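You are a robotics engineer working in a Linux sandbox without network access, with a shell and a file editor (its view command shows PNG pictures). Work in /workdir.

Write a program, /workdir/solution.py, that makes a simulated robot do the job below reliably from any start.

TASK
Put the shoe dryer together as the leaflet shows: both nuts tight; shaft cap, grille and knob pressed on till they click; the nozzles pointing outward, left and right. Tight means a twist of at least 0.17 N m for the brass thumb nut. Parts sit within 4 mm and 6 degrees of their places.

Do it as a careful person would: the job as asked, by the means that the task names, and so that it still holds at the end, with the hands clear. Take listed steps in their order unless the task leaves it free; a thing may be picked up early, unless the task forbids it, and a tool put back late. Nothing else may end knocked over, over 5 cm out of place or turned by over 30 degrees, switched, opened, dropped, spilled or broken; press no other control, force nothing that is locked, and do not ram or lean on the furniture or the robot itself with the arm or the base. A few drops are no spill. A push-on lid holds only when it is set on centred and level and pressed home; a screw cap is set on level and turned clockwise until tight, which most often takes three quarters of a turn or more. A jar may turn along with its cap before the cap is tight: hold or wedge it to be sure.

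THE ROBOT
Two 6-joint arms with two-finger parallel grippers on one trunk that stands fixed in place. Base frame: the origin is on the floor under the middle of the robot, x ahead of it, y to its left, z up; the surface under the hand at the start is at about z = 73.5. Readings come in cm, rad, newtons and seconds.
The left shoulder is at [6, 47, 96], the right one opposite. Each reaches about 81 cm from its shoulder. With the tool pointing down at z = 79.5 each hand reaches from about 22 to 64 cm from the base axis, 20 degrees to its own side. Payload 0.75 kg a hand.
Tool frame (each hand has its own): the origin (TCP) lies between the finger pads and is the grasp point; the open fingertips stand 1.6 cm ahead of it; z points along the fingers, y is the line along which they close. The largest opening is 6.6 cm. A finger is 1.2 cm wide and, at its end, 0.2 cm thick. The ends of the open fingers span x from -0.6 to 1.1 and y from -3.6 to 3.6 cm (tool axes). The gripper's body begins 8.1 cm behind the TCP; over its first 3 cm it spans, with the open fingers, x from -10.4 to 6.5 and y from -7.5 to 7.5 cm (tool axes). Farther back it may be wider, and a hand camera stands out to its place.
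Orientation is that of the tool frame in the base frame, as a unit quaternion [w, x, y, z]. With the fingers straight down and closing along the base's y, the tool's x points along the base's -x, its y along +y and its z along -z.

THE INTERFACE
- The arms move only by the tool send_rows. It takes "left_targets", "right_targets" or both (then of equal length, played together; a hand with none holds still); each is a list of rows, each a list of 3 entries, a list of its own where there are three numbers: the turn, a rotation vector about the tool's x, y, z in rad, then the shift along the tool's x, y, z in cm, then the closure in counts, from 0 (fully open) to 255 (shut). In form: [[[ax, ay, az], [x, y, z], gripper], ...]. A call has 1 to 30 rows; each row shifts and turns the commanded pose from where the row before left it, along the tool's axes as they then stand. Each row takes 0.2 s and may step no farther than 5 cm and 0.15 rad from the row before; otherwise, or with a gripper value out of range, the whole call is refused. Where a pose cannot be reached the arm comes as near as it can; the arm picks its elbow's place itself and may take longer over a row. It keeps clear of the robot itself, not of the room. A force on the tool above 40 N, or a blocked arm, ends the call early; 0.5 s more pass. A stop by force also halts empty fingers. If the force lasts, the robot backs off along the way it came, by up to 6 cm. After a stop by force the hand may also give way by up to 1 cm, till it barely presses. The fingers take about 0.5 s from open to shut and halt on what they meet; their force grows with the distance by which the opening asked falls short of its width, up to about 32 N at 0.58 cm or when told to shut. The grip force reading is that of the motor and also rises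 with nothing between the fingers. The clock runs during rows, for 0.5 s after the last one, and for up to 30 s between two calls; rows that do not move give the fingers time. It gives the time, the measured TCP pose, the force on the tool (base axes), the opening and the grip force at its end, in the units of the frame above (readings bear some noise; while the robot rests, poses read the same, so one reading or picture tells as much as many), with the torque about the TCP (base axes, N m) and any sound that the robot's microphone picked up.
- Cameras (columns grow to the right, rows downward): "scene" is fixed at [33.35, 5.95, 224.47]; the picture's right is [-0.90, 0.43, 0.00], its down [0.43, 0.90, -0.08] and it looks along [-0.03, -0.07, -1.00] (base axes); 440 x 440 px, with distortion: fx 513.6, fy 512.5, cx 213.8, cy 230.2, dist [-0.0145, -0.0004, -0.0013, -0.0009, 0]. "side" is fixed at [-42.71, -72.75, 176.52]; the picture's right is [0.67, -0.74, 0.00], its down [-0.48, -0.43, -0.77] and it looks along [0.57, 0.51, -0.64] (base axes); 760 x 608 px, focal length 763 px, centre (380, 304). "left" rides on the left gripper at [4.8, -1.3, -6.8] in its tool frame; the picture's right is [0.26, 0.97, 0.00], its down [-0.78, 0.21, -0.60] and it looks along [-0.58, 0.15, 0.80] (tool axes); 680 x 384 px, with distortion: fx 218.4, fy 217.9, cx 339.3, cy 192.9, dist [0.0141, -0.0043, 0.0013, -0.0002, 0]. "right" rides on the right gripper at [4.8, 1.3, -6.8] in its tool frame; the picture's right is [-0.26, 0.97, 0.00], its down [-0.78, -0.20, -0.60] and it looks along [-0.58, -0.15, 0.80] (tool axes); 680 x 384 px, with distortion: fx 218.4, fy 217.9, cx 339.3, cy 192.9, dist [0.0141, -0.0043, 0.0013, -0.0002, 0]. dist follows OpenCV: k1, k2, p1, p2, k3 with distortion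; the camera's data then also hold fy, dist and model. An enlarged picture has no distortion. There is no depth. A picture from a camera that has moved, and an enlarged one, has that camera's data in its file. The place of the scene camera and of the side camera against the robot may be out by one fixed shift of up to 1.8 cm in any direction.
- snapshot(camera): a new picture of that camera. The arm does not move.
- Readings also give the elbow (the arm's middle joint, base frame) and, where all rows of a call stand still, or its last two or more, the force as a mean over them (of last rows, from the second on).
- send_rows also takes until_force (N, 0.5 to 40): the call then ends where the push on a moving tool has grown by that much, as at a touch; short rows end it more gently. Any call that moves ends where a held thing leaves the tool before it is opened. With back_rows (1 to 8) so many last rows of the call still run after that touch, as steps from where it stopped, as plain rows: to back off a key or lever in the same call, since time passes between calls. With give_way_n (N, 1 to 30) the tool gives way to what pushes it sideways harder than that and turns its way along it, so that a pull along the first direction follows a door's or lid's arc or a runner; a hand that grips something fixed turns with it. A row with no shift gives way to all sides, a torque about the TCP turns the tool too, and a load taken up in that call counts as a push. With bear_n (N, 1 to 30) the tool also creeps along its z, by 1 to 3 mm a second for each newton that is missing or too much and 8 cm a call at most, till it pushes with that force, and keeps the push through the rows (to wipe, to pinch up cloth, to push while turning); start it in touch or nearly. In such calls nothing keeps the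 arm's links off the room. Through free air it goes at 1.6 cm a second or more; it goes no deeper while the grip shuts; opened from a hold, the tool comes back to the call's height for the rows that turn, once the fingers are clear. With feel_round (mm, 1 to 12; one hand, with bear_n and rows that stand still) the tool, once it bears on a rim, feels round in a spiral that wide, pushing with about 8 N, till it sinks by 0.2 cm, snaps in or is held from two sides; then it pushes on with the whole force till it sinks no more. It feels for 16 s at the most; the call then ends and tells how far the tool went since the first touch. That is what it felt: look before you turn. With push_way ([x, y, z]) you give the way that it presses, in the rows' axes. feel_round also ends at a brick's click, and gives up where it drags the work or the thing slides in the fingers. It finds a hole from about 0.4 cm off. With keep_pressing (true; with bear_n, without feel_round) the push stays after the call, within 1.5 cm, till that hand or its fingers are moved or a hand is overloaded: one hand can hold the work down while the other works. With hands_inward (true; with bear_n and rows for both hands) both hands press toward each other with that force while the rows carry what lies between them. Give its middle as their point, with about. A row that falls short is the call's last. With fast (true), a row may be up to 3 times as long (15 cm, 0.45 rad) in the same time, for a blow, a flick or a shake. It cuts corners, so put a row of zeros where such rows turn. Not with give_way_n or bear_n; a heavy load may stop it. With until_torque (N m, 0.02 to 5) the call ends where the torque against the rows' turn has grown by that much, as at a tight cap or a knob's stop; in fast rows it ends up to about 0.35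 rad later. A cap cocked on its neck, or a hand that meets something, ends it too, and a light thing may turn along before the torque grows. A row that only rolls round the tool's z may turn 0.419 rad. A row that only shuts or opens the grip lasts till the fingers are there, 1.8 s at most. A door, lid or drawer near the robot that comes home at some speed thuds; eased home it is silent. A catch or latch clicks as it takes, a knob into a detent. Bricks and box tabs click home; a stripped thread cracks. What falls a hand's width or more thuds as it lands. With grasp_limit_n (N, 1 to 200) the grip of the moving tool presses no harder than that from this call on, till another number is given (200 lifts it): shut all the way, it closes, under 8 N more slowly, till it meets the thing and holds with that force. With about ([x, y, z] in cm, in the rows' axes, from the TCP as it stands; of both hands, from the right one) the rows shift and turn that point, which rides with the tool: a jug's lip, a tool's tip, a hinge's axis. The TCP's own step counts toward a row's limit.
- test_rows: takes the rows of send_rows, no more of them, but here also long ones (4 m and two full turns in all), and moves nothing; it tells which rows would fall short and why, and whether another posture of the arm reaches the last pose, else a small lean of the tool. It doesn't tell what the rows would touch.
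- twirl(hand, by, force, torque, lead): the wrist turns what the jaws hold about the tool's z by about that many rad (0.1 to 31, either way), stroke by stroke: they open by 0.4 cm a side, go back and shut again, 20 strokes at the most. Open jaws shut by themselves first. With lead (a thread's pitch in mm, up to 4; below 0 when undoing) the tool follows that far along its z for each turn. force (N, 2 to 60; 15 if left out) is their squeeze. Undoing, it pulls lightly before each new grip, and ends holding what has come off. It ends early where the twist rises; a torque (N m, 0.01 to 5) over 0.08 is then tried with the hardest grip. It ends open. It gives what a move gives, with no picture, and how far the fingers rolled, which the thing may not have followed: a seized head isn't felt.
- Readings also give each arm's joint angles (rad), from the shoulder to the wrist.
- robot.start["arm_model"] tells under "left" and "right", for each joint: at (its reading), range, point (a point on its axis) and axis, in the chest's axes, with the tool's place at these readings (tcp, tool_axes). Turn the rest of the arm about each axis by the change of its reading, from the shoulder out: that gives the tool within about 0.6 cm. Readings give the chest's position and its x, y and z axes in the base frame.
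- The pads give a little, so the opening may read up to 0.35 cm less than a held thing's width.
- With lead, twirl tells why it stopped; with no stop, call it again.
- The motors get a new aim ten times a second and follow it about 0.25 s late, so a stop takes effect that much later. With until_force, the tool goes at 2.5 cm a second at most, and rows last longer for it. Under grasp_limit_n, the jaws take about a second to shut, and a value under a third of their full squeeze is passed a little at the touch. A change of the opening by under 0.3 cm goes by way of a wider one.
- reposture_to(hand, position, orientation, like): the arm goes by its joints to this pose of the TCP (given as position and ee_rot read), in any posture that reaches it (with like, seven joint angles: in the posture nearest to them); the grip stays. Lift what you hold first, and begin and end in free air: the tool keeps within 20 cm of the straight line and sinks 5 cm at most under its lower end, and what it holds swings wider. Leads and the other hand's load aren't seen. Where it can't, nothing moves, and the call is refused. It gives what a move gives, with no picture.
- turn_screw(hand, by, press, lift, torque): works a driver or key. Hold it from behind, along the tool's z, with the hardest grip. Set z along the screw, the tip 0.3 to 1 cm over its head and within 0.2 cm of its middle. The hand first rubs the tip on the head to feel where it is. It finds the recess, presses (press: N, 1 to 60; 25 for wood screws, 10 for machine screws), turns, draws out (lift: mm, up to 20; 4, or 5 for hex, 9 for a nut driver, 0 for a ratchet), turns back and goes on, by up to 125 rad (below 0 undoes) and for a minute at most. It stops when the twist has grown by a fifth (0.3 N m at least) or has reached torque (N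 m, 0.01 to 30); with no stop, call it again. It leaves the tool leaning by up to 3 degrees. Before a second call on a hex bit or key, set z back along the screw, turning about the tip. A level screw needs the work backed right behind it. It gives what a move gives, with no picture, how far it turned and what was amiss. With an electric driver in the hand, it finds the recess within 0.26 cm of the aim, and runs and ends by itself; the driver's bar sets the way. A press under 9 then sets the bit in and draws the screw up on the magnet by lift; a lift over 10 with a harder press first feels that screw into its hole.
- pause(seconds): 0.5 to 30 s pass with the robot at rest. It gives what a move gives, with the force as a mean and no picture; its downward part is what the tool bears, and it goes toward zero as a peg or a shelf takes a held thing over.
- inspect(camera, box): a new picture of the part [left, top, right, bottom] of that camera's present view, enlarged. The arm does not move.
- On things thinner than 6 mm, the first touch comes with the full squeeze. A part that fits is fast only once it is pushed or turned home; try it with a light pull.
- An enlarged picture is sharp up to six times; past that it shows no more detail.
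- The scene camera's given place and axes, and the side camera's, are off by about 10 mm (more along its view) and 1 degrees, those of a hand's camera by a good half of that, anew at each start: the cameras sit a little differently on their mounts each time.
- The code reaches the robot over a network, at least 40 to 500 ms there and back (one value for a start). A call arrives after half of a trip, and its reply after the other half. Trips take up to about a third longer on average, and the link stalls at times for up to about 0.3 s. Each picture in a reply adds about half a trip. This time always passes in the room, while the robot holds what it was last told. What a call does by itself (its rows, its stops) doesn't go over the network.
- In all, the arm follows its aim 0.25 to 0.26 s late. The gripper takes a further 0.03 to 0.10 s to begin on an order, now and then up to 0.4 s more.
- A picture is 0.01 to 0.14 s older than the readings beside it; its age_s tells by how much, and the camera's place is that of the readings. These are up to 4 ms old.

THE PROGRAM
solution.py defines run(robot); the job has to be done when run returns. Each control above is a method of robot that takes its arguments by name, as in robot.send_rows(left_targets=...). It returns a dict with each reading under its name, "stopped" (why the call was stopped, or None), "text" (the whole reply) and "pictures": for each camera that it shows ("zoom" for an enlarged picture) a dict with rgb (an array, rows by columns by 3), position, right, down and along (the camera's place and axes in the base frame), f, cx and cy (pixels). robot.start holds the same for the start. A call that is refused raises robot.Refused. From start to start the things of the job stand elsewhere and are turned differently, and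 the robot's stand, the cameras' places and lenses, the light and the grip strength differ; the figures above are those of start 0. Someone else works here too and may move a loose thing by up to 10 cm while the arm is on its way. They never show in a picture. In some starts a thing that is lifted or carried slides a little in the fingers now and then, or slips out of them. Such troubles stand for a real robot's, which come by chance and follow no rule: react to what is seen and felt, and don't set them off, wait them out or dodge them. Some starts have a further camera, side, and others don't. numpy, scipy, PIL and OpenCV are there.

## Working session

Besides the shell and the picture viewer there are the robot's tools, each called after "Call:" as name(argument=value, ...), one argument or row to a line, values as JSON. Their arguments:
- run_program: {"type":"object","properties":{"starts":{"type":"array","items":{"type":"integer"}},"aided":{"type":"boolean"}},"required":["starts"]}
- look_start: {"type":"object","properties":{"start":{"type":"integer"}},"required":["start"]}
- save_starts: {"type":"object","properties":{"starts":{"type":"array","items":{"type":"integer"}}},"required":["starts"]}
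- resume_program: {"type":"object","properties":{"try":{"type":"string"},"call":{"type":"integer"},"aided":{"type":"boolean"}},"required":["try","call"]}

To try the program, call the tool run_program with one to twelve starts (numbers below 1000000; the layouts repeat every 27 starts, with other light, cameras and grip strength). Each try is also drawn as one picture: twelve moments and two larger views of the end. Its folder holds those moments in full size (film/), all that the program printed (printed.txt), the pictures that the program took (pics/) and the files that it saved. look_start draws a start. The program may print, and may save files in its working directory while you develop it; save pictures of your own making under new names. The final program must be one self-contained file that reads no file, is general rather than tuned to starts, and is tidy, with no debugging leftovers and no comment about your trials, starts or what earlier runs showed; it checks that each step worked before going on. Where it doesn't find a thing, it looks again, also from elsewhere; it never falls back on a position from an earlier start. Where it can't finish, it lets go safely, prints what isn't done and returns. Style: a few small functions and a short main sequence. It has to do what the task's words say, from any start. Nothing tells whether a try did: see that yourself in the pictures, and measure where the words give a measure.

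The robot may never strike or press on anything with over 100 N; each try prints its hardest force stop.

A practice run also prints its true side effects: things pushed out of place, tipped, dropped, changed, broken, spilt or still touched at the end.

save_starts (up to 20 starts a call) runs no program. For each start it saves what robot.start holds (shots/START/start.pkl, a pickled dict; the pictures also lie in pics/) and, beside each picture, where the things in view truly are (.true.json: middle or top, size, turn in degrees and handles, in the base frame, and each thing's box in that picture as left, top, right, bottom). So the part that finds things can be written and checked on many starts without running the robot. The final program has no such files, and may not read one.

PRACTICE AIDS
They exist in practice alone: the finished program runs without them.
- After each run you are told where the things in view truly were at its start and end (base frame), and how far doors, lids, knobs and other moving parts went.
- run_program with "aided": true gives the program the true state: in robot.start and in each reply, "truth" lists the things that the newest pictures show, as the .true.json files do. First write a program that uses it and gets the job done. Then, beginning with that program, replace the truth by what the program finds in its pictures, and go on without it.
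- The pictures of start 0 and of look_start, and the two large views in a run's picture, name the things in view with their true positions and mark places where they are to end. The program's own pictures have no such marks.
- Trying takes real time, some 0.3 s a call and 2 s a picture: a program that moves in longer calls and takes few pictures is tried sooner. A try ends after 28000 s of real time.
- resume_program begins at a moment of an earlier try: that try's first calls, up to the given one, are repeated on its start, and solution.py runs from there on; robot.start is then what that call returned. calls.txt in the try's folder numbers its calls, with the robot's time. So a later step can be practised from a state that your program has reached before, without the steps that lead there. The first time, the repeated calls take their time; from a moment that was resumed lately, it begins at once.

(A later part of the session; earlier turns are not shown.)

```bash
cd /workdir && cat src/i_cell.py src/e_arm.py
```

```text
# ---------------------------------------------------------------- looking round and getting about

ON_TABLE = doubt((3, 3, 0.05), (0.1, 0.1, 6))


def mosaic(robot, name):
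    """A fixed camera's view at three times its size, put together from enlarged parts."""
    height, width = robot.start["pictures"][name]["rgb"].shape[:2]
    w, h = width // 3 + 2, height // 3 + 2
    tiles = [robot.inspect(camera=name, box=[u, v, u + w, v + h])["pictures"]["zoom"]
             for u in (0, (width - w) // 2, width - w) for v in (0, (height - h) // 2, height - h)]
    whole = dict(tiles[0], rgb=np.zeros((3 * height, 3 * width, 3), np.uint8), f=3 * robot.start["pictures"][name]["f"])
    whole["cx"], whole["cy"] = (tiles[0][c] * whole["f"] / tiles[0]["f"] for c in ("cx", "cy"))
    for tile in tiles:
        k = whole["f"] / tile["f"]
        place = np.array([[k, 0, whole["cx"] - k * tile["cx"]], [0, k, whole["cy"] - k * tile["cy"]]])
        cv2.warpAffine(tile["rgb"], place, (3 * width, 3 * height), whole["rgb"], cv2.INTER_LINEAR, cv2.BORDER_TRANSPARENT)
    return whole


def gazes(target, distances):
    """Tool poses that point at a place from above."""
    return np.array([pose(target, about_z(way * DEG) @ about_y(lean * DEG) @ about_z(spin * DEG) @ DOWNWARD) @ pose((0, 0, -far))
                     for far in distances for lean in (0, 15, 30, 45) for way in range(0, 360 if lean else 1, 30)
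                     for spin in range(0, 360, 30)])


class Cell:
    """The robot at its bench."""

    def __init__(self, robot):
        self.robot, self.calibration = robot, Calibration(robot.start)
        self.arms = {side: Arm(robot, side, self.calibration) for side in SIDES}
        self.bench, self.busy, self.edge = Bench(self.calibration.chains), None, None

    def rest_pose(self, arm):
        """A pose aside, or farther back where the arm would hide much of the table from the scene camera."""
        eye, table = self.calibration.mounts["scene"][:3, 3], table_grid(3, (20, 70), (-51, 52)).reshape(-1, 3)
        near, far = (pose((x, math.copysign(y, arm.chain.shoulder[1]), 106), DOWNWARD) for x, y in ((24, 66), (2, 80)))
        hidden = [np.any([hull.hides(table, eye) for hull in arm.hulls(arm.chain.joints(T))], 0).mean() for T in (near, far)]
        return far if hidden[0] > hidden[1] + 0.015 else near

    def use(self, side):
        """Hand out one arm, with the other out of its way; with no side, both are."""
        if self.busy not in (None, side):
            self.travel(self.arms[self.busy], self.rest_pose(self.arms[self.busy]))
        self.busy = side
        return self.arms.get(side)

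    def rising(self, arm, T, height):
        """Joint angles from T upward, drawn in where the arm's reach ends."""
        path = []
        for rise in np.arange(2, height + 1, 2):
            P = raised(T, rise)
            wrist = arm.chain.wrist(P)
            if wrist[2] > 48:
                break
            most = math.sqrt(max(58.5, norm(arm.chain.wrist(T))) ** 2 - wrist[2] ** 2)
            path.append(arm.joints_for(shifted(P, np.r_[wrist[:2] * min(0, most / norm(wrist[:2]) - 1), 0])))
        return path

    def travel(self, arm, T):
        """Go to T up, across and down, by the roomiest way."""
        terrain = self.bench.terrain(arm.load)
        points = hand_points(round(arm.width, 1))
        if arm.load:
            points = np.r_[points, carry(arm.held, np.r_[arm.load.shape.corners, arm.load.shape.edges[::6, :3]])]

        def risk(path, spare):
            if not path:
                return 0
            tools = np.array([arm.tool(q) for q in path])
            room = terrain.clearance(carry_all(tools, points) - spare * UP)
            room[terrain.clearance(arm.chain.forearm(tools)) < 2.6] = -1
            return np.where(room < 0, 50, 1 / (room + 0.2) - 0.26).sum() + 0.03 * len(path)

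        ups, downs = ([[q] + self.rising(arm, P, h) for h in (0, 4, 8, 12, 18, 24)]
                      for q, P in ((arm.q, arm.tool()), (arm.joints_for(T), T)))
        ups, downs = ([(risk(path[1:], 0), path) for path in paths] for paths in (ups, downs))
        ways = []
        for (up_risk, up), (down_risk, down) in itertools.product(ups, downs):
            across = steps_between(up[-1], down[-1], STRIDE)
            ways.append((up_risk + down_risk + risk(up[-1:] + across, 2.5), up[1:] + across + down[-2::-1]))
        cost, path = min(ways, key=lambda way: way[0])
        print("  travel", arm.side, T[:3, 3], "risk", round(cost, 1), len(path))  #dbg
        stopped = arm.follow(path)
        if stopped:
            raise Trouble(f"the {arm.side} arm was stopped: {stopped}")

    def screened(self, view, *without):
        """The view, knowing what else stands in it."""
        view.blockers += [hull for thing in self.bench.things if thing not in without for hull in thing.hulls()]
        return view

    def shift_housing(self, T):
        """Take T as the housing's pose; what is fitted goes with it."""
        change = T @ inv(self.bench.housing.T)
        for thing in self.bench.things:
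            if thing.slot or thing.kind == "housing":
                thing.T = change @ thing.T

    def landmark(self, view):
        """The shape that the housing shows by now, and the view to see it in."""
        lid = [thing for thing in self.bench.all("lid") if thing.slot]
        return SHAPES["closed housing" if lid else "housing"], self.screened(view, self.bench.housing, *lid)

    def fit_housing(self, view, reach, unsure):
        """The housing's pose in a view: near where it was or, failing that, up to reach cm away."""
        (shape, view), T = self.landmark(view), self.bench.housing.T
        fit = locate(shape, [view], T, unsure, 1.0)
        if fit.score < 0.5 and reach:
            fits = [refine(shape, [view], S, S, unsure) for _, S in distinct(view.best_slides(shape, T, reach), 6)]
            fit = max([fit] + fits, key=lambda f: f.score * (f.count > 0.6 * fit.count) + 0.04 * (f is fit))
        print("  housing", round(fit.score, 2), fit.count, offset(fit.T, T)[:3], offset(fit.T, T)[3:] / DEG)  #dbg
        show(view, (shape, fit.T))  #dbg
        return fit

    def sight_housing(self, arm, reach):
        """Improve the calibration and the housing's place from the hand camera's view; tell how
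        far off the housing was: not at all where too little of it shows, endlessly where it is gone."""
        view, T = arm.look(), self.bench.housing.T
        fit = self.fit_housing(view, reach, doubt(0.7, 1) if self.calibration.settled else doubt(3, 5))
        if fit.count < 100 or fit.score < 0.35:
            return np.inf if fit.count > 200 else 0.0
        self.calibration.see_housing(arm.side, arm.q, view, fit)
        self.shift_housing(self.calibration.housing())
        arm.note(arm.reply)
        return norm(offset(fit.T, T) * (1, 1, 1, 10, 10, 10))

    def study_housing(self, side):
        """Look at the whole housing in postures that differ widely, till two views agree."""
        arm, offs = self.use(side), []
        for _ in range(6):
            tools = gazes(carry(self.bench.housing.T, (0, 0, 4)), (20, 25))
            spins = arm.chain.joints(tools)[:, 5]
            cost = efforts(arm.chain, raised(tools, -6), self.bench.terrain(arm.load), OPEN)
            cost += arm.chain.strain(tools) + 0.5 * abs(spins - arm.q[5])
            cost += sum(3 * np.exp(-((spins - spin) / 0.9) ** 2) for spin, _ in offs)
            self.travel(arm, tools[cost.argmin()])
            offs.append((arm.q[5], self.sight_housing(arm, 12)))
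            if len(offs) > 1 and 0 < offs[-1][1] < 0.8:
                return
        raise Trouble(f"the {side} hand's camera does not find the housing")

    def keep_sight(self, arm):
        """Tell whether the housing is where it was; if not, go and find it anew."""
        steady = self.sight_housing(arm, 3) < 1.2
        if not steady:
            self.study_housing(arm.side)
        return steady

    def overview(self):
        """The scene camera's view, with the arms out of it."""
        self.use(None)
        blockers = PLATFORM.hulls + [hull for arm in self.arms.values() for hull in arm.hulls(arm.q)]
        view = Survey(mosaic(self.robot, "scene"), self.calibration.camera("scene"), blockers)
        view.edge = self.edge = self.edge or view.table_edge()
        view.ghosts = self.bench.ghosts
        view.dump = dict(rgb=view.rgb, f=view.f, cx=view.centre[0], cy=view.centre[1])  #dbg
        return view

    def calibrate(self):
        """Find the housing, and tune the cameras and both arms on it."""
        self.calibration.forget()
        self.bench.things = []
        for arm in self.arms.values():
            arm.find_fingers()
        view = self.overview()
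        T = next(iter(view.take("housing", 1)), None)
        if T is None:
            T = self.search("housing").T
        self.calibration.doubt_housing(0, 0, T)
        view.blockers = []
        self.calibration.see_housing("scene", None, view, refine(SHAPES["housing"], [view], T, T, doubt(1, 1)))
        self.bench.things = [Thing("housing", T)]
        for side in reversed(SIDES):
            self.study_housing(side)
        self.calibration.settled = True

    def take_stock(self):
        """Find the loose things on the table anew, keeping hidden ones; tell whether the housing is where it was."""
        bench, view = self.bench, self.overview()
        former = [thing for thing in bench.loose() if not bench.on_housing(thing)]
        bench.things = [thing for thing in bench.things if thing not in former]
        fit = self.fit_housing(view, 12, ON_TABLE)
        change = offset(fit.T, bench.housing.T)
        moved = fit.score > 0.25 and (norm(change[:2]) > 0.8 or abs(change[5]) > 2 * DEG)
        if moved:
            self.calibration.doubt_housing(1.0, 2 * DEG, fit.T)
            self.shift_housing(self.calibration.housing())
        view.claim([hull for thing in bench.things if thing.kind not in ("rack", "stand") for hull in thing.hulls()])
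        for kind in list(KINDS)[1:]:
            if bench.missing(kind):
                bench.things += [Thing(kind, T) for T in view.take(kind, bench.missing(kind))]
            if kind == "lid":
                view.claim_backdrop()
        for thing in sorted(former, key=lambda t: view.free(carry(t.T, t.shape.body)).mean()):
            if bench.missing(thing.kind) and all(norm(thing.middle() - t.middle()) > 2.5 for t in bench.all(thing.kind)):
                bench.things.append(thing)
        bench.furnish()
        audit(self, view)  #dbg
        view.claim([hull for thing in bench.things for hull in thing.hulls()])
        bench.ground, bench.table = view.clutter(bench.grid)
        return not moved

    def start(self):
        """Take the arms aside, calibrate on a housing that stays put meanwhile, and find the parts."""
        for arm in self.arms.values():
            arm.swing(raised(arm.tool(), 6))
            arm.swing(self.rest_pose(arm))
        for _ in range(3):
            self.calibrate()
            if self.take_stock():
                break

    def approach(self, tools, width, *without):
        """Bring a hand, opened this wide, a little over the handiest of these poses; tell the arm and that pose."""
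        terrain = self.bench.terrain(*without)
        costs = {side: efforts(arm.chain, tools, terrain, width) + arm.chain.strain(raised(tools, 3))
                 + 0.5 * (side != self.busy) for side, arm in self.arms.items()}
        side = min(costs, key=lambda side: costs[side].min())
        if costs[side].min() == np.inf:
            raise Trouble("no hand gets to the place")
        arm, tool = self.use(side), tools[costs[side].argmin()]
        arm.closure = closure_for(width)
        self.travel(arm, raised(tool, 3))
        return arm, tool

    def peer(self, place, distances):
        """Bring a hand's camera over a place; tell the arm."""
        return self.approach(gazes(place - 3 * UP, distances) @ pose((distances[0] / 5, 0, 0)), OPEN)[0]

    def scan(self, arm, kind, near, level=0.0):
        """Look for one more thing of this kind in the hand camera's view, at a level over the table."""
        view = self.screened(arm.look(kind=Survey), *[t for t in self.bench.things if level and t.kind in ("housing", "lid")])
        view.claim(view.blockers)
        view.edge, view.level, view.ghosts = self.edge, level, self.bench.ghosts
        found = [Thing(kind, T) for T in view.take(kind, 1, near)]
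        show(view, *[(t.shape, t.T) for t in found])  #dbg
        self.bench.things += found
        self.bench.furnish()
        return found

    def search(self, kind):
        """Go over the whole table with the hands' cameras for a thing that the fixed one does not show."""
        for x, y in [(32, 0), (34, 24), (34, 46), (56, 36), (56, 10), (56, -16), (56, -42), (34, -50), (34, -26)]:
            place = np.array([x, y, TABLE])
            for thing in self.scan(self.peer(place, (18, 24, 30)), kind, (place, 24)):
                return thing
        raise Trouble(f"no {kind} is to be seen")


# ---------------------------------------------------------------- moving and looking

OPEN = 6.6
STIFFNESS = np.array([300, 320, 170, 65, 65, 65]) * 100
STRIDE = np.array([3.5, 3.5, 4, 4, 4, 5.5]) * DEG


class Trouble(Exception):
    """A step that did not work out; lost is a thing whose place is no longer known."""

    def __init__(self, text, lost=None):
        super().__init__(text)
        self.lost = lost


def closure_for(width):
    return round(255 * float(np.clip(1 - width / OPEN, 0, 1)))


def steps_between(a, b, size):
    count = max(1, math.ceil(np.max(np.abs(b - a) / size)))
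    return [a + (b - a) * k / count for k in range(1, count + 1)]


def line(start, end, spacing):
    step = offset(end, start)
    count = max(1, math.ceil(norm(step[:3]) / spacing), math.ceil(norm(step[3:]) / 0.14))
    return [nudged(start, step * k / count, start[:3, 3]) for k in range(1, count + 1)]


def zoom_box(view, middle, radius):
    """The part of a view that holds a ball, or None where enlarging gains little."""
    half = max(radius * view.f / max(view.local(middle)[2], 1), view.size[1] / 12) * view.size / view.size[1]
    if half[1] > 0.4 * view.size[1]:
        return None
    at = np.clip(view.pixels(middle), half, view.size - 1 - half)
    return [int(v) for v in np.round(np.r_[at - half, at + half])]


class Arm:
    """One arm. Poses given to it and by it are true ones; joint angles are as read."""

    def __init__(self, robot, side, calibration):
        self.robot, self.side, self.calibration = robot, side, calibration
        self.chain, self.lens = calibration.chains[side], robot.start["pictures"][side]
        self.lag, self.stiction = np.zeros(6), np.array([0.13, 1.2, 0.3, 0.15, 0.22, 0.15]) * DEG
        self.closure, self.load, self.held, self.match, self.snapped = 0, None, None, 0.0, False
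        self.note(robot.start)

    def note(self, reply):
        self.reply = reply
        self.q = self.chain.joints(read_pose(reply, self.side))
        self.width = reply[self.side + "_grip_width"]
        self.force = np.array(reply[self.side + "_contact_force"])
        self.twist = -np.dot(reply[self.side + "_moment"], self.chain.tool(self.q)[:3, 2])
        for sound in re.findall("snap|click|pop", " ".join(re.findall("heard:.*", reply["text"]))):
            self.snapped = sound != "pop"
        if self.load:
            self.load.T = self.tool() @ self.held

    def tool(self, q=None):
        q = self.q if q is None else q
        return self.chain.tool(q + self.calibration.errors(self.side, q))

    def joints_for(self, T):
        q = self.chain.joints(T)
        return q - self.calibration.errors(self.side, q - self.calibration.errors(self.side, q))

    def send(self, aims, **options):
        """Send the commanded poses that follow the present one as rows."""
        rows, last = [], self.chain.tool(self.q + self.lag)
        for aim in aims:
            for T in line(last, aim, 4.5):
                step, last = inv(last) @ T, T
                rows.append([turn_of(step[:3, :3]).tolist(), step[:3, 3].tolist(), self.closure])
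        for k in range(0, len(rows), 30):
            if self.play_rows(rows[k:k + 30], **options):
                break
        return self.reply["stopped"]

    def play_rows(self, rows, **options):
        self.note(self.robot.send_rows(**{self.side + "_targets": rows}, **options))
        if self.load and self.width < 0.7 * GRIPS[self.load.kind].width - 0.4:
            thing, self.load, self.lag = self.load, None, np.zeros(6)
            raise Trouble(f"the {thing.kind} is not in the fingers", thing)
        return self.reply["stopped"]

    def play(self, q):
        """How far each joint's aim has to lead before friction lets it follow."""
        lever = norm(self.chain.links(q)[1][:2] - self.chain.shoulder[:2])
        return self.stiction * (1, 0.23 + 0.0154 * lever, 1, 1, 1, 1)

    def follow(self, path, **options):
        """Go through these joint angles, leading each joint by its play."""
        lag, last, run, aims = self.lag, self.q, np.zeros(6), [self.chain.tool(self.q + self.lag)]
        for q in path:
            run, play = np.where(run * (q - last) >= 0, run, 0) + q - last, self.play(q)
            lag = lag.clip(-play, play)
            lag = lag + (np.sign(run) * play - lag) * np.clip(abs(run) / (0.12 * DEG) - 0.3, 0, 1)
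            aims.append(self.chain.tool(q + lag))
            last = q
        stopped = self.send(aims[1:], **options)
        if stopped and "row's line" not in self.reply["text"]:
            self.lag = np.zeros(6)
        elif stopped:
            way = unit(aims[-1][:3, 3] - aims[-2][:3, 3])
            here = self.chain.tool(self.q)[:3, 3]
            aim = min(aims[1:], key=lambda T: norm(T[:3, 3] - here))
            self.lag = self.chain.joints(shifted(aim, way * (way @ (here - aim[:3, 3])))) - self.q
        else:
            reversed_ = (abs(run) > 1.5 * DEG) & (self.lag * np.sign(run) < -0.6 * play)
            self.stiction += 0.15 * reversed_ * np.clip((last - self.q) * np.sign(run), -self.stiction, 0.5 * DEG)
            self.lag = np.where(abs(run) > DEG, lag, np.clip(last + lag - self.q, -play, play))
        return stopped

    def lead(self, change):
        """Change the joints' aims by this much."""
        aim = self.q + self.lag + change
        self.lag = np.zeros(6) if self.send([self.chain.tool(aim)]) else aim - self.q

    def nudge(self, step, pivot):
        self.lead(self.joints_for(nudged(self.tool(), step, pivot)) - self.joints_for(self.tool()))

    def bear(self, force, point):
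        """One step toward bearing on a point of the tool with this force and no other."""
        self.lead(0.7 * self.chain.levers(self.q, point) @ (self.force - force) / STIFFNESS)

    def relax(self):
        self.lead(-self.lag)

    def glide(self, T, spacing=2.0, **options):
        return self.follow([self.joints_for(P) for P in line(self.tool(), T, spacing)], **options)

    def swing(self, T):
        return self.follow(steps_between(self.q, self.joints_for(T), STRIDE))

    def pivoted(self, q, point, place):
        """These joint angles, with the wrist bent to bring a point of the tool over a place."""
        levers = self.chain.levers(q, point)[3:5, :2]
        return q + np.r_[0, 0, 0, np.linalg.solve(levers.T, (place - carry(self.tool(q), point))[:2]), 0]

    def sweep(self, spin, point, place, **options):
        """Turn the last joint to this angle while the wrist keeps a point of the tool over a place."""
        path = steps_between(self.q, np.r_[self.q[:5], spin], 0.131)
        return self.follow([self.pivoted(q, point, place) for q in path], **options)

    def ease(self, T, force):
        """Go straight to T unless something holds the tool back; tell how far is left."""
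        for _ in range(4):
            before = norm((T - self.tool())[:3, 3])
            stopped = self.glide(T, 0.5, until_force=force)
            left = norm((T - self.tool())[:3, 3])
            print("   ease", round(before, 2), "left", round(left, 2), self.force, str(stopped)[:40])  #dbg
            if left < 0.2 or stopped and before - left < 0.25:
                break
        return left

    def grip(self, width):
        self.closure = closure_for(width)
        self.play_rows([[[0, 0, 0], [0, 0, 0], self.closure]] * 2)

    def hulls(self, q):
        """Solids that stand for the hand and the arm."""
        elbow, wrist, tool = self.chain.links(q)
        hulls = [hull.moved(tool) for hull in finger_hulls(self.width, 0.5) + PALM_HULLS]
        for a, b in ((self.chain.shoulder, elbow), (elbow, wrist)):
            hulls += rod(5, -4, norm(b - a) + 4).moved(pose(a, between(UP, b - a))).hulls
        return hulls

    def camera(self):
        return self.calibration.camera(self.side, self.q)

    def look(self, middle=None, radius=None, kind=View):
        """The hand camera's whole view, or the enlarged part round a ball."""
        height, width = self.lens["rgb"].shape[:2]
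        box = None if middle is None else zoom_box(Lens(self.lens, self.camera()), middle, radius)
        picture = self.robot.inspect(camera=self.side, box=box or [0, 0, width, height])["pictures"]["zoom"]
        fingers = finger_hulls(self.width + 0.3 * bool(self.load), 0.1)
        return kind(picture, self.camera(), [hull.moved(self.tool()) for hull in fingers])

    def find_fingers(self):
        """Measure how the camera sits on the hand."""
        for radius, reach, depths in ((99, 1.5, np.arange(-5, 6) * 0.5), (3.5, 0.2, [0])):
            shape, tool = finger_edges(self.width), self.tool()
            view = self.look(carry(tool, (0, 0, 1)), radius)
            view.blockers = []
            fits = [locate(shape, [view], shifted(tool, d * view.camera[:3, 2]), doubt(0.6, 0.8), reach) for d in depths]
            fit = refine(shape, [view], max(fits, key=lambda f: f.score).T, tool, doubt(0.6, 0.8))
            print(self.side, "fingers", round(fit.score, 2), offset(fit.T, tool, (0, 0, 1.6))[:3])  #dbg
            if fit.score < 0.66:
                return False
            self.calibration.see_fingers(self.side, view, fit)
        return True
```

```bash
cd /workdir && cat src/c_track.py src/f_find.py
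```

```text
# ---------------------------------------------------------------- fitting shapes to pictures

PAD = 48


class Lens:
    """A pinhole camera at a pose."""

    def __init__(self, picture, camera):
        self.f, self.centre = picture["f"], np.array([picture["cx"], picture["cy"]])
        self.size, self.camera, self.eye = np.array(picture["rgb"].shape[1::-1]), camera, camera[:3, 3]

    def local(self, points):
        return (points - self.camera[:3, 3]) @ self.camera[:3, :3]

    def pixels(self, points):
        p = self.local(points)
        return self.centre + self.f * p[..., :2] / np.maximum(p[..., 2:], 0.1)

    def inside(self, points, margin=3):
        at = self.pixels(points)
        return ((at > margin) & (at < self.size - 1 - margin)).all(-1) & (self.local(points)[..., 2] > 2)

    def on_level(self, pixels, z):
        """Where the rays of these pixels meet the height z."""
        flat_rays = (np.asarray(pixels, float) - self.centre) / self.f
        rays = flat_rays @ self.camera[:3, :2].T + self.camera[:3, 2]
        return self.camera[:3, 3] + rays * (z - self.camera[2, 3]) / np.minimum(rays[..., 2:], -0.05)


class View(Lens):
    """An undistorted picture, its camera's pose and the solids that block it."""

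    def __init__(self, picture, camera, blockers=()):
        super().__init__(picture, camera)
        self.rgb, self.blockers, self.maps = np.ascontiguousarray(picture["rgb"]), list(blockers), {}
        light = cv2.GaussianBlur(np.log(self.rgb.astype(np.float32) + 20), (0, 0), 0.9)
        gx, gy = (cv2.Sobel(light, -1, a, 1 - a, scale=1 / 8) for a in (1, 0))
        mean = np.full((1, 3), 1 / 3)
        self.tensor = cv2.merge([cv2.transform(g, mean) for g in (gx * gx, gx * gy, gy * gy)])
        self.slope = cv2.merge([cv2.transform(g, mean) for g in (gx, gy)])
        self.faint = max(0.018, 3.0 * math.sqrt(np.median(self.tensor[::4, ::4, 0])))

    def free(self, points):
        seen = self.inside(points)
        if seen.any():
            aim = unit(points[seen].mean(0) - self.eye)
            spread = math.acos(min(1, (unit(points[seen] - self.eye) @ aim).min()))
            for hull in self.blockers:
                way = hull.middle - self.eye
                far = math.sqrt(way @ way)
                if far < hull.radius or math.acos(min(1, way @ aim / far)) < spread + math.asin(hull.radius / far):
                    seen[seen] = ~hull.hides(points[seen], self.eye)
        return seen

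    def visible(self, shape, T, most=1200):
        """The contour samples of the shape at T (in its own frame) that this view shows."""
        eye = carry(inv(T), self.camera[:3, 3])
        rows = shape.contours(eye)
        rows = rows[self.free(carry(T, rows[:, :3]))]
        rows = rows[abs((unit(rows[:, :3] - eye) * rows[:, 3:6]).sum(1)) < 0.996]
        rows = rows[np.linspace(0, len(rows) - 1, min(len(rows), most)).astype(int)]
        for hull in shape.hulls:
            rows = rows[~hull.hides(rows[:, :3], eye)]
        return rows

    def project(self, rows, T):
        points = carry(T, rows[:, :3])
        at = self.pixels(points)
        along = unit(self.pixels(points + 0.01 * rows[:, 3:6] @ T[:3, :3].T) - at)
        return points, at, np.c_[-along[:, 1], along[:, 0]]

    def sample(self, image, at):
        at = at.astype(np.float32)
        return cv2.remap(image, at[..., 0], at[..., 1], cv2.INTER_LINEAR)

    def contrast(self, tensor, nx, ny):
        """Edge contrast across the normal (nx, ny), less that along it."""
        across = nx * nx * tensor[..., 0] + 2 * nx * ny * tensor[..., 1] + ny * ny * tensor[..., 2]
        along = tensor[..., 0] + tensor[..., 2] - across
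        return np.sqrt(np.maximum(across - 3 * along, 0))

    def nearest_edges(self, at, normals, shades, reach):
        """Per sample: the signed distance to the likeliest edge, and its strength."""
        steps = np.arange(-reach - 1, reach + 2)
        spots = at[:, None] + steps[:, None] * normals[:, None]
        along = 1.5 * np.c_[normals[:, 1], -normals[:, 0]][:, None]
        tensor = sum(self.sample(self.tensor, spots + k * along) for k in (-1, 0, 1)) / 3
        c = self.contrast(tensor, normals[:, :1], normals[:, 1:])
        left, mid, right = c[:, :-2], c[:, 1:-1], c[:, 2:]
        rise = (self.sample(self.slope, spots[:, 1:-1]) * normals[:, None]).sum(2) * shades[:, None]
        strength = (mid / (mid + 0.5 * self.faint)) ** 2 * ((mid > left) & (mid >= right) & (rise <= 0))
        best = np.arange(len(at)), (strength * np.exp(-(steps[1:-1] / (1.3 * reach)) ** 2)).argmax(1)
        fine = 0.5 * (left - right)[best] / np.minimum((left - 2 * mid + right)[best], -1e-9)
        return steps[1:-1][best[1]] + np.clip(fine, -0.5, 0.5), strength[best]

    def edge_maps(self, cell):
        """Coarse, padded maps of edge strength for eight directions."""
        if cell not in self.maps:
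            maps = []
            for a in np.arange(8) * math.pi / 8:
                c = self.contrast(self.tensor, math.cos(a), math.sin(a))
                c = cv2.dilate(c * c / (c * c + 2 * self.faint ** 2), np.ones((cell + 1, cell + 1)))
                maps.append(np.pad(cv2.GaussianBlur(c[cell // 2::cell, cell // 2::cell], (0, 0), 0.6), PAD))
            self.maps[cell] = maps
        return self.maps[cell]

    def best_shifts(self, shape, T, reach, count, paint=None):
        """Scores and poses, shifted across the view by up to reach cm, where the edges
        match best; with a paint mask, also where the body lies on that paint."""
        rows = self.visible(shape, T, 160)
        if len(rows) < 12:
            return []
        points, at, normals = self.project(rows, T)
        scale = self.f / self.local(points)[:, 2].mean()
        cell = int(np.clip(math.sqrt(reach * scale) / 2, 2, 8))
        n = min(math.ceil(reach * scale / cell), PAD - 2)
        maps, bins = self.edge_maps(cell), direction_bins(normals)
        corners = (at // cell).astype(int) + PAD - n
        score = sum(maps[b][v:v + 2 * n + 1, u:u + 2 * n + 1] for b, (u, v) in zip(bins, corners)) / len(at)
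        if paint is not None:
            grid = cell * np.stack(np.meshgrid(*[np.arange(-n, n + 1)] * 2), -1).reshape(-1, 2)
            body = self.sample(paint, self.pixels(carry(T, shape.body))[:, None] + grid)
            score *= body.mean(0).reshape(score.shape) ** 0.5
        peaks = np.argwhere(score == cv2.dilate(score, np.ones((5, 5))))
        peaks = peaks[np.argsort(-score[tuple(peaks.T)])[:count]]
        middle = points.mean(0)
        aims = middle + (peaks[:, ::-1] - n) @ self.camera[:3, :2].T * cell / scale
        return [(score[tuple(p)], pose(self.eye, between(middle - self.eye, aim - self.eye)) @ pose(-self.eye) @ T)
                for p, aim in zip(peaks, aims)]

    def best_slides(self, shape, T, reach):
        """Scores and poses, slid on the table by up to reach cm and turned, where the edges match best."""
        rows, maps, found = self.visible(shape, T, 120), np.array(self.edge_maps(6)), []
        steps = np.arange(-reach, reach + 0.1, 0.4)
        shifts = np.stack(np.meshgrid(steps, steps, [0]), -1).reshape(-1, 3)
        for yaw in np.arange(-2.5 * reach, 2.5 * reach + 1, 2.5) * DEG if len(rows) > 12 else []:
            S = T @ flat(0, 0, 0, yaw)
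            points, _, normals = self.project(rows, S)
            at = np.clip(self.pixels(points + shifts[:, None]) // 6, -1, self.size // 6 + 1).astype(int) + PAD
            score = maps[direction_bins(normals), at[..., 1], at[..., 0]].mean(1)
            found += [(score[k], shifted(S, shifts[k])) for k in np.argsort(-score)[:12]]
        return found


def direction_bins(normals):
    return np.round(np.arctan2(normals[:, 1], normals[:, 0]) * 8 / math.pi).astype(int) % 8


def distinct(guesses, count):
    """The best of these scored poses, without near repeats."""
    kept = []
    for score, T in sorted(guesses, key=lambda guess: -guess[0]):
        if len(kept) < count and all(norm(T[:3, 3] - S[:3, 3]) > 0.6 or norm(T[:3, :3] - S[:3, :3]) > 0.3 for _, S in kept):
            kept.append((score, T))
    return kept


class Fit:
    """A fitted pose, the share of its edges that were found, and its covariance about the middle."""

    def __init__(self, T, score=0.0, count=0, cover=np.eye(6) * 99, middle=(0, 0, 0)):
        self.T, self.score, self.count, self.cover, self.middle = T, score, count, cover, middle
        self.spread = np.sqrt(np.diag(cover))


def doubt(shift, tilt, axes=np.eye(3)):
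    """Information matrix for a pose known to shift (cm) and tilt (degrees) along axes."""
    sigma = np.r_[np.broadcast_to(shift, 3), np.broadcast_to(tilt, 3) * DEG]
    frame = np.kron(np.eye(2), axes)
    return frame @ np.diag(sigma ** -2.0) @ frame.T


def edge_equations(view, rows, T, pivot, reach):
    points, at, normals = view.project(rows, T)
    miss, strength = view.nearest_edges(at, normals, rows[:, 6], reach)
    p = view.local(points)
    pull = np.c_[normals, -(normals * p[:, :2]).sum(1) / p[:, 2]] * (view.f / p[:, 2:]) @ view.camera[:3, :3].T
    return np.c_[pull, cross(points - pivot, pull)], miss, strength, view.f / p[:, 2]


def refine(shape, views, T, prior, information, reaches=(9, 6, 4, 3, 2, 2)):
    """Move T till the shape's edges lie on those of the views."""
    middle = shape.middle
    for k, reach in enumerate(reaches):
        if k % 2 == 0:
            seen = [(v, rows) for v in views for rows in [v.visible(shape, T)] if len(rows) > 5]
        if not seen:
            return Fit(T)
        pivot = carry(T, middle)
        parts = [edge_equations(v, rows, T, pivot, reach) for v, rows in seen]
        J, miss, strength, scale = (np.concatenate(p) for p in zip(*parts))
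        noise = np.hypot(0.6, 0.012 * scale)
        drift, step = offset(T, prior, middle), np.zeros(6)
        for width in (0.6 * reach, 0.35 * reach, 0.2 * reach):
            weight = strength / (1 + ((miss - J @ step) / np.hypot(width, noise)) ** 2) ** 2
            weight *= 0.15 / (noise ** 2 + 0.01 * reach ** 2)
            H = J.T @ (J * weight[:, None]) + information
            step = np.linalg.solve(H, J.T @ (weight * miss) - information @ drift)
        T = nudged(T, step, pivot)
    score = np.mean(strength * np.exp(-0.5 * ((miss - J @ step) / (1.6 * noise)) ** 2))
    return Fit(T, score, len(miss), inv(H), middle)


def locate(shape, views, prior, information, reach=0.0, tries=3):
    """The best fit within about reach cm of the prior pose."""
    starts = [prior] + ([T for _, T in views[0].best_shifts(shape, prior, reach, tries)] if reach else [])
    fits = [refine(shape, views, T, prior, information) for T in starts]
    most = max(f.count for f in fits)
    return max(fits, key=lambda f: f.score * min(1, f.count / (0.6 * most + 1)))


# ---------------------------------------------------------------- finding things

TINTS = {  # hue, saturation and brightness, measured against the table's wood
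    "orange": ((-74, -48), (0.65, 9), (-9, 9)),
    "yellow": ((-100, -73), (0.52, 9), (-9, 9)),
    "red": ((-46, -15), (0.42, 9), (-9, 9)),
    "green": ((-195, -150), (0.1, 9), (-9, 9)),
    "blue": ((-250, -210), (0.15, 9), (-9, 9)),
    "white": ((-270, 90), (0, 0.24), (0.15, 9)),
    "glare": ((-270, 90), (0, 0.6), (0.45, 9)),
    "grey": ((-270, 90), (0, 0.2), (-9, 0.2)),
    "black": ((-270, 90), (0, 0.45), (-9, -0.75)),
    "beech": ((-75, -50), (0.375, 0.62), (-0.15, 9)),
}

Kind = collections.namedtuple("Kind", "count tints yaws foot least")
KINDS = {
    "housing": Kind(1, "grey black", range(0, 180, 6), FEET, 0.22),
    "lid": Kind(1, "white", range(0, 180, 6), 0, 0.17),
    "long tube": Kind(2, "grey black", [0], 0, 0.33),
    "nozzle": Kind(4, "orange", range(0, 360, 24), 0, 0.2),
    "short tube": Kind(2, "grey black", [0], 0, 0.38),
    "filter": Kind(2, "blue white", range(0, 180, 15), 0.6, 0.42),
    "pot": Kind(2, "green white", [0], 0, 0.27),
    "fan": Kind(1, "yellow", [0], 0, 0.35),
    "grille": Kind(1, "grey black", [0], 0, 0.38),
    "nut": Kind(2, "yellow white glare", [0], 0, 0.4),
    "knob": Kind(1, "white", [0], 0, 0.3),
    "cap": Kind(1, "red", [0], 0, 0.42),
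    "rack": Kind(1, "beech", range(0, 180, 6), 0, 0.17),
}
FALLEN = {  # which of its own directions points down when a thing does not stand
    "nozzle": [(0.05, 0.977, 0.207), (0.05, -0.977, 0.207), (-0.4, 0, 0.92)],
    "long tube": [(1, 0, 0)], "short tube": [(1, 0, 0)], "pot": [(1, 0, 0)],
}
ANY_WAY = [(math.sin(a) * math.cos(b), math.sin(a) * math.sin(b), -math.cos(a))
           for a, count in ((0.3, 6), (1.2, 10), (1.65, 12), (2.1, 10), (2.6, 6)) for b in np.arange(count) * 2 * math.pi / count]
BENCH = (17.5, 81), (-72, 66)


def table_grid(spacing, x=BENCH[0], y=BENCH[1], z=TABLE):
    return np.stack(np.meshgrid(np.arange(*x, spacing), np.arange(*y, spacing), [z], indexing="ij"), -1)[:, :, 0]


class Survey(View):
    """A wide view that is searched by colour and shape."""

    def __init__(self, picture, camera, blockers=()):
        super().__init__(picture, camera, blockers)
        self.open = np.ones(self.rgb.shape[:2], np.uint8)
        self.backdrop = np.zeros(self.open.shape, bool)
        self.claim(self.blockers)
        light = np.log(cv2.GaussianBlur(self.rgb.astype(np.float32), (0, 0), 0.8) + 8)
        grid = table_grid(1.5, (26, 66)).reshape(-1, 3)
        seen = self.sample(light, self.pixels(grid[self.free(grid)])[None])[0]
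        warmth = seen[:, 0] - seen[:, 2]
        red, green, blue = cv2.split(light - np.median(seen[warmth >= np.quantile(warmth, 0.35)], 0).astype(np.float32))
        a, b = red - green + 0.17, blue - (red + green) / 2 - 0.3
        self.strange = np.hypot(a - 0.17, b + 0.3)
        colour = cv2.merge([(np.degrees(np.arctan2(b, a)) + 270) % 360 - 270, np.hypot(a, b), (red + green + blue) / 3])
        self.masks = {name: cv2.inRange(colour, *zip(*ranges)) // 255 for name, ranges in TINTS.items()}
        self.edge, self.level, self.ghosts = BENCH[0][0], 0.0, []

    def claim(self, hulls):
        """Keep later searches off these solids."""
        for hull in hulls:
            if self.local(hull.corners)[:, 2].min() > 0.5:
                cv2.fillConvexPoly(self.open, cv2.convexHull(self.pixels(hull.corners).round().astype(np.int32)), 0)

    def paint(self, tints):
        mask = functools.reduce(cv2.max, [self.masks[name] for name in tints.split()])
        return (mask * self.open * ~self.backdrop).astype(np.float32)

    def from_above(self, image, grid):
        return self.sample(image, self.pixels(grid)) * self.inside(grid)

    def table_edge(self):
        """How near to the robot the table's wood comes."""
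        grid = table_grid(0.5, (15, 40), (-50, 50))
        strange = np.quantile(self.sample(self.strange, self.pixels(grid)), 0.3, axis=1)
        return grid[np.argmax(strange < 0.06), 0, 0]

    def claim_backdrop(self):
        """Keep later searches off the wall, the leaflet and other broad things."""
        scale = self.f / (self.eye[2] - TABLE)
        other = cv2.morphologyEx((self.strange > 0.15).astype(np.uint8), cv2.MORPH_OPEN, np.ones((3, 3)))
        other = cv2.morphologyEx(other, cv2.MORPH_CLOSE, np.ones((round(scale),) * 2)) * self.open
        core = cv2.distanceTransform(other, cv2.DIST_L2, 3) > 4.5 * scale
        self.backdrop = (cv2.distanceTransform((~core).astype(np.uint8), cv2.DIST_L2, 3) < 7 * scale) & (other > 0)

    def blobs(self, paint, radius, z, near, count):
        """Places at the height z where patches of paint of about this radius lie."""
        grid = table_grid(0.4, z=z)
        top = self.from_above(paint, grid) * (grid[..., 0] > self.edge - 1)
        size = radius / 0.4
        blob = cv2.GaussianBlur(top, (0, 0), 0.45 * size) - 0.9 * cv2.GaussianBlur(top, (0, 0), 1.1 * size)
        blob *= np.interp(abs(grid[..., 1]), (46, 54), (1, 0.6 if radius < 1.3 else 0.9))
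        if near is not None:
            blob *= norm(grid[..., :2] - near[0][:2], axis=2) < near[1]
        least = max(0.03, 0.2 * blob.max())
        while count and blob.max() > least:
            row, column = np.unravel_index(blob.argmax(), blob.shape)
            cv2.circle(blob, (int(column), int(row)), int(5 + 0.6 * size), 0, -1)
            count -= 1
            yield grid[row, column]

    def search(self, kind, downs, near):
        """Likely fits of this kind of thing, resting in these ways; near is a place and a distance."""
        shape, paint, guesses = SHAPES[kind], self.paint(KINDS[kind].tints), []
        girth = np.ptp(shape.corners, axis=0).prod() ** (1 / 3) / 2 * (1.5 if shape.radius > 10 else 1)
        spare = 2 if shape.radius > 10 else 7 if kind in ("nozzle", "filter") else 18
        reach, propped = 1.5 + (0.8 if "tube" in kind else 0.45) * shape.radius, downs is ANY_WAY
        for down in downs:
            rest = resting(kind, pose(axes=between(np.array(down), -UP)), self.level or None)
            middle = carry(rest, shape.middle)
            for place in self.blobs(paint, girth, middle[2], near, 4 if propped else 3 * KINDS[kind].count + spare):
                found = []
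                for yaw in KINDS[kind].yaws if down[2] == -1 else range(0, 360, 24):
                    T = flat(*place, yaw * DEG) @ pose(-middle) @ rest
                    found += [(score, self.grounded(kind, S, T)) for score, S
                              in self.best_shifts(shape, T, reach, 2, paint)]
                guesses += distinct(found, 3)
        guesses = distinct(guesses, 60 if propped else 5 * KINDS[kind].count + spare - 2)
        slips = (0, -7.1, 7.1) if kind == "rack" else [0]
        fits = [refine(shape, [self], T, T, self.unsure(kind, T)) for _, S in guesses for x in slips for T in [S @ flat(x, 0, 0)]]
        for fit in fits:
            fit.score *= 0.8 if propped else 1
        return [self.facing(kind, fit) for fit in fits] if kind in ("housing", "lid") else fits

    def unsure(self, kind, T):
        if self.level:
            return doubt((3, 3, 1), (10, 10, 30))
        if kind == "nozzle":
            return doubt((3, 3, 0.3), (3, 3, 30) if T[2, 2] > 0.99 else (8, 8, 30))
        return doubt((3, 3, 0.02), (0.05, 0.05, 10))

    def facing(self, kind, fit):
        """Of a fit and its half turn, the one on which the timer's side is right."""
        ways = [fit.T, fit.T @ flat(0, 0, 0, math.pi)]
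        T = max(ways, key=lambda T: refine(MARKS[kind], [self], T, T, doubt(0.05, 0.1), (3, 2)).score)
        return refine(SHAPES[kind], [self], T, T, self.unsure(kind, T), (3, 2))

    def grounded(self, kind, seen, rest):
        """The attitude rest, moved level to where the pose seen lies in the picture."""
        middle = carry(rest, SHAPES[kind].middle)
        return shifted(rest, self.on_level(self.pixels(carry(seen, SHAPES[kind].middle)), middle[2]) - middle)

    def merit(self, kind, fit, paint):
        share = self.sample(paint, self.pixels(carry(fit.T, SHAPES[kind].body))[None]).mean()
        if kind == "rack":
            share = 0.5 + 0.2 * share
        elif kind in ("nut", "knob"):
            hole = refine(MARKS["nut"], [self], fit.T, fit.T, doubt(0.08, 0.1), (3, 2)).score
            share = min(share, 0.35 + 0.6 * (hole if kind == "nut" else 1 - hole))
        elif kind == "long tube":
            share *= np.interp(angle_between(self.eye - fit.T[:3, 3], fit.T[:3, 2]), (0.05, 0.16), (0.58, 1))
        belied = sum(ghost.kind == kind and norm(ghost.T[:3, 3] - fit.T[:3, 3]) < 1.5 for ghost in self.ghosts)
        return fit.score * min(1, share / 0.7) * min(1, fit.count / 45) * 0.75 ** belied

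    def take(self, kind, count, near=None):
        """Up to count poses of this kind of thing, standing or else fallen; they are claimed."""
        fits = self.search(kind, [-UP] + FALLEN["nozzle"] * (kind == "nozzle"), near)
        found = self.choose(kind, count, fits, 0.47 if kind == "nozzle" else KINDS[kind].least)
        if len(found) < count and kind in FALLEN:
            fits += self.search(kind, ANY_WAY if kind == "nozzle" else FALLEN[kind], near)
            found += self.choose(kind, count - len(found), fits, KINDS[kind].least)
        return found

    def choose(self, kind, count, fits, least):
        found = []
        while fits and len(found) < count:
            paint = self.paint(KINDS[kind].tints)
            merits = [self.merit(kind, fit, paint) * (1 - 0.002 * abs(fit.T[1, 3])) for fit in fits]
            if max(merits) < least:
                break
            found.append(fits[np.argmax(merits)].T)
            print("  found", kind, round(max(merits), 2), found[-1][:3, 3], round(found[-1][2, 2], 2))  #dbg
            hulls = [hull.moved(found[-1]) for hull in SHAPES[kind].hulls]
            self.claim(hulls)
            self.blockers += hulls
        return found

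    def clutter(self, grid):
        """Over a grid on the table: guessed heights of what is not known, and where the wood is bare."""
        cell = grid[1, 0, 0] - grid[0, 0, 0]
        seen = cv2.erode(self.from_above(self.open, grid), np.ones((round(1.4 / cell),) * 2))
        seen &= grid[..., 0] > self.edge + 1
        other = (self.from_above(self.strange, grid) > 0.13) * seen
        other = cv2.morphologyEx(other, cv2.MORPH_OPEN, np.ones((round(0.8 / cell),) * 2))
        depth = cell * cv2.distanceTransform(cv2.morphologyEx(other, cv2.MORPH_CLOSE, np.ones((7, 7))), cv2.DIST_L2, 3)
        broad = self.from_above(self.backdrop.astype(np.uint8), grid) * seen
        heights = np.where(broad, 4 * cv2.dilate(depth, np.ones((round(4 / cell),) * 2)), 4 * depth).clip(0, 32)
        return (TABLE - 0.1 + heights).astype(np.float32), self.inside(grid) & (grid[..., 0] > self.edge + 1)


def resting(kind, T, foot=None):
    """T, raised or lowered till the thing stands on the table."""
    foot = -0.2 if kind == "nozzle" and T[2, 2] < 0.5 else KINDS[kind].foot if foot is None else foot
    return shifted(T, UP * (TABLE + foot - carry(T, SHAPES[kind].corners)[:, 2].min()))
```

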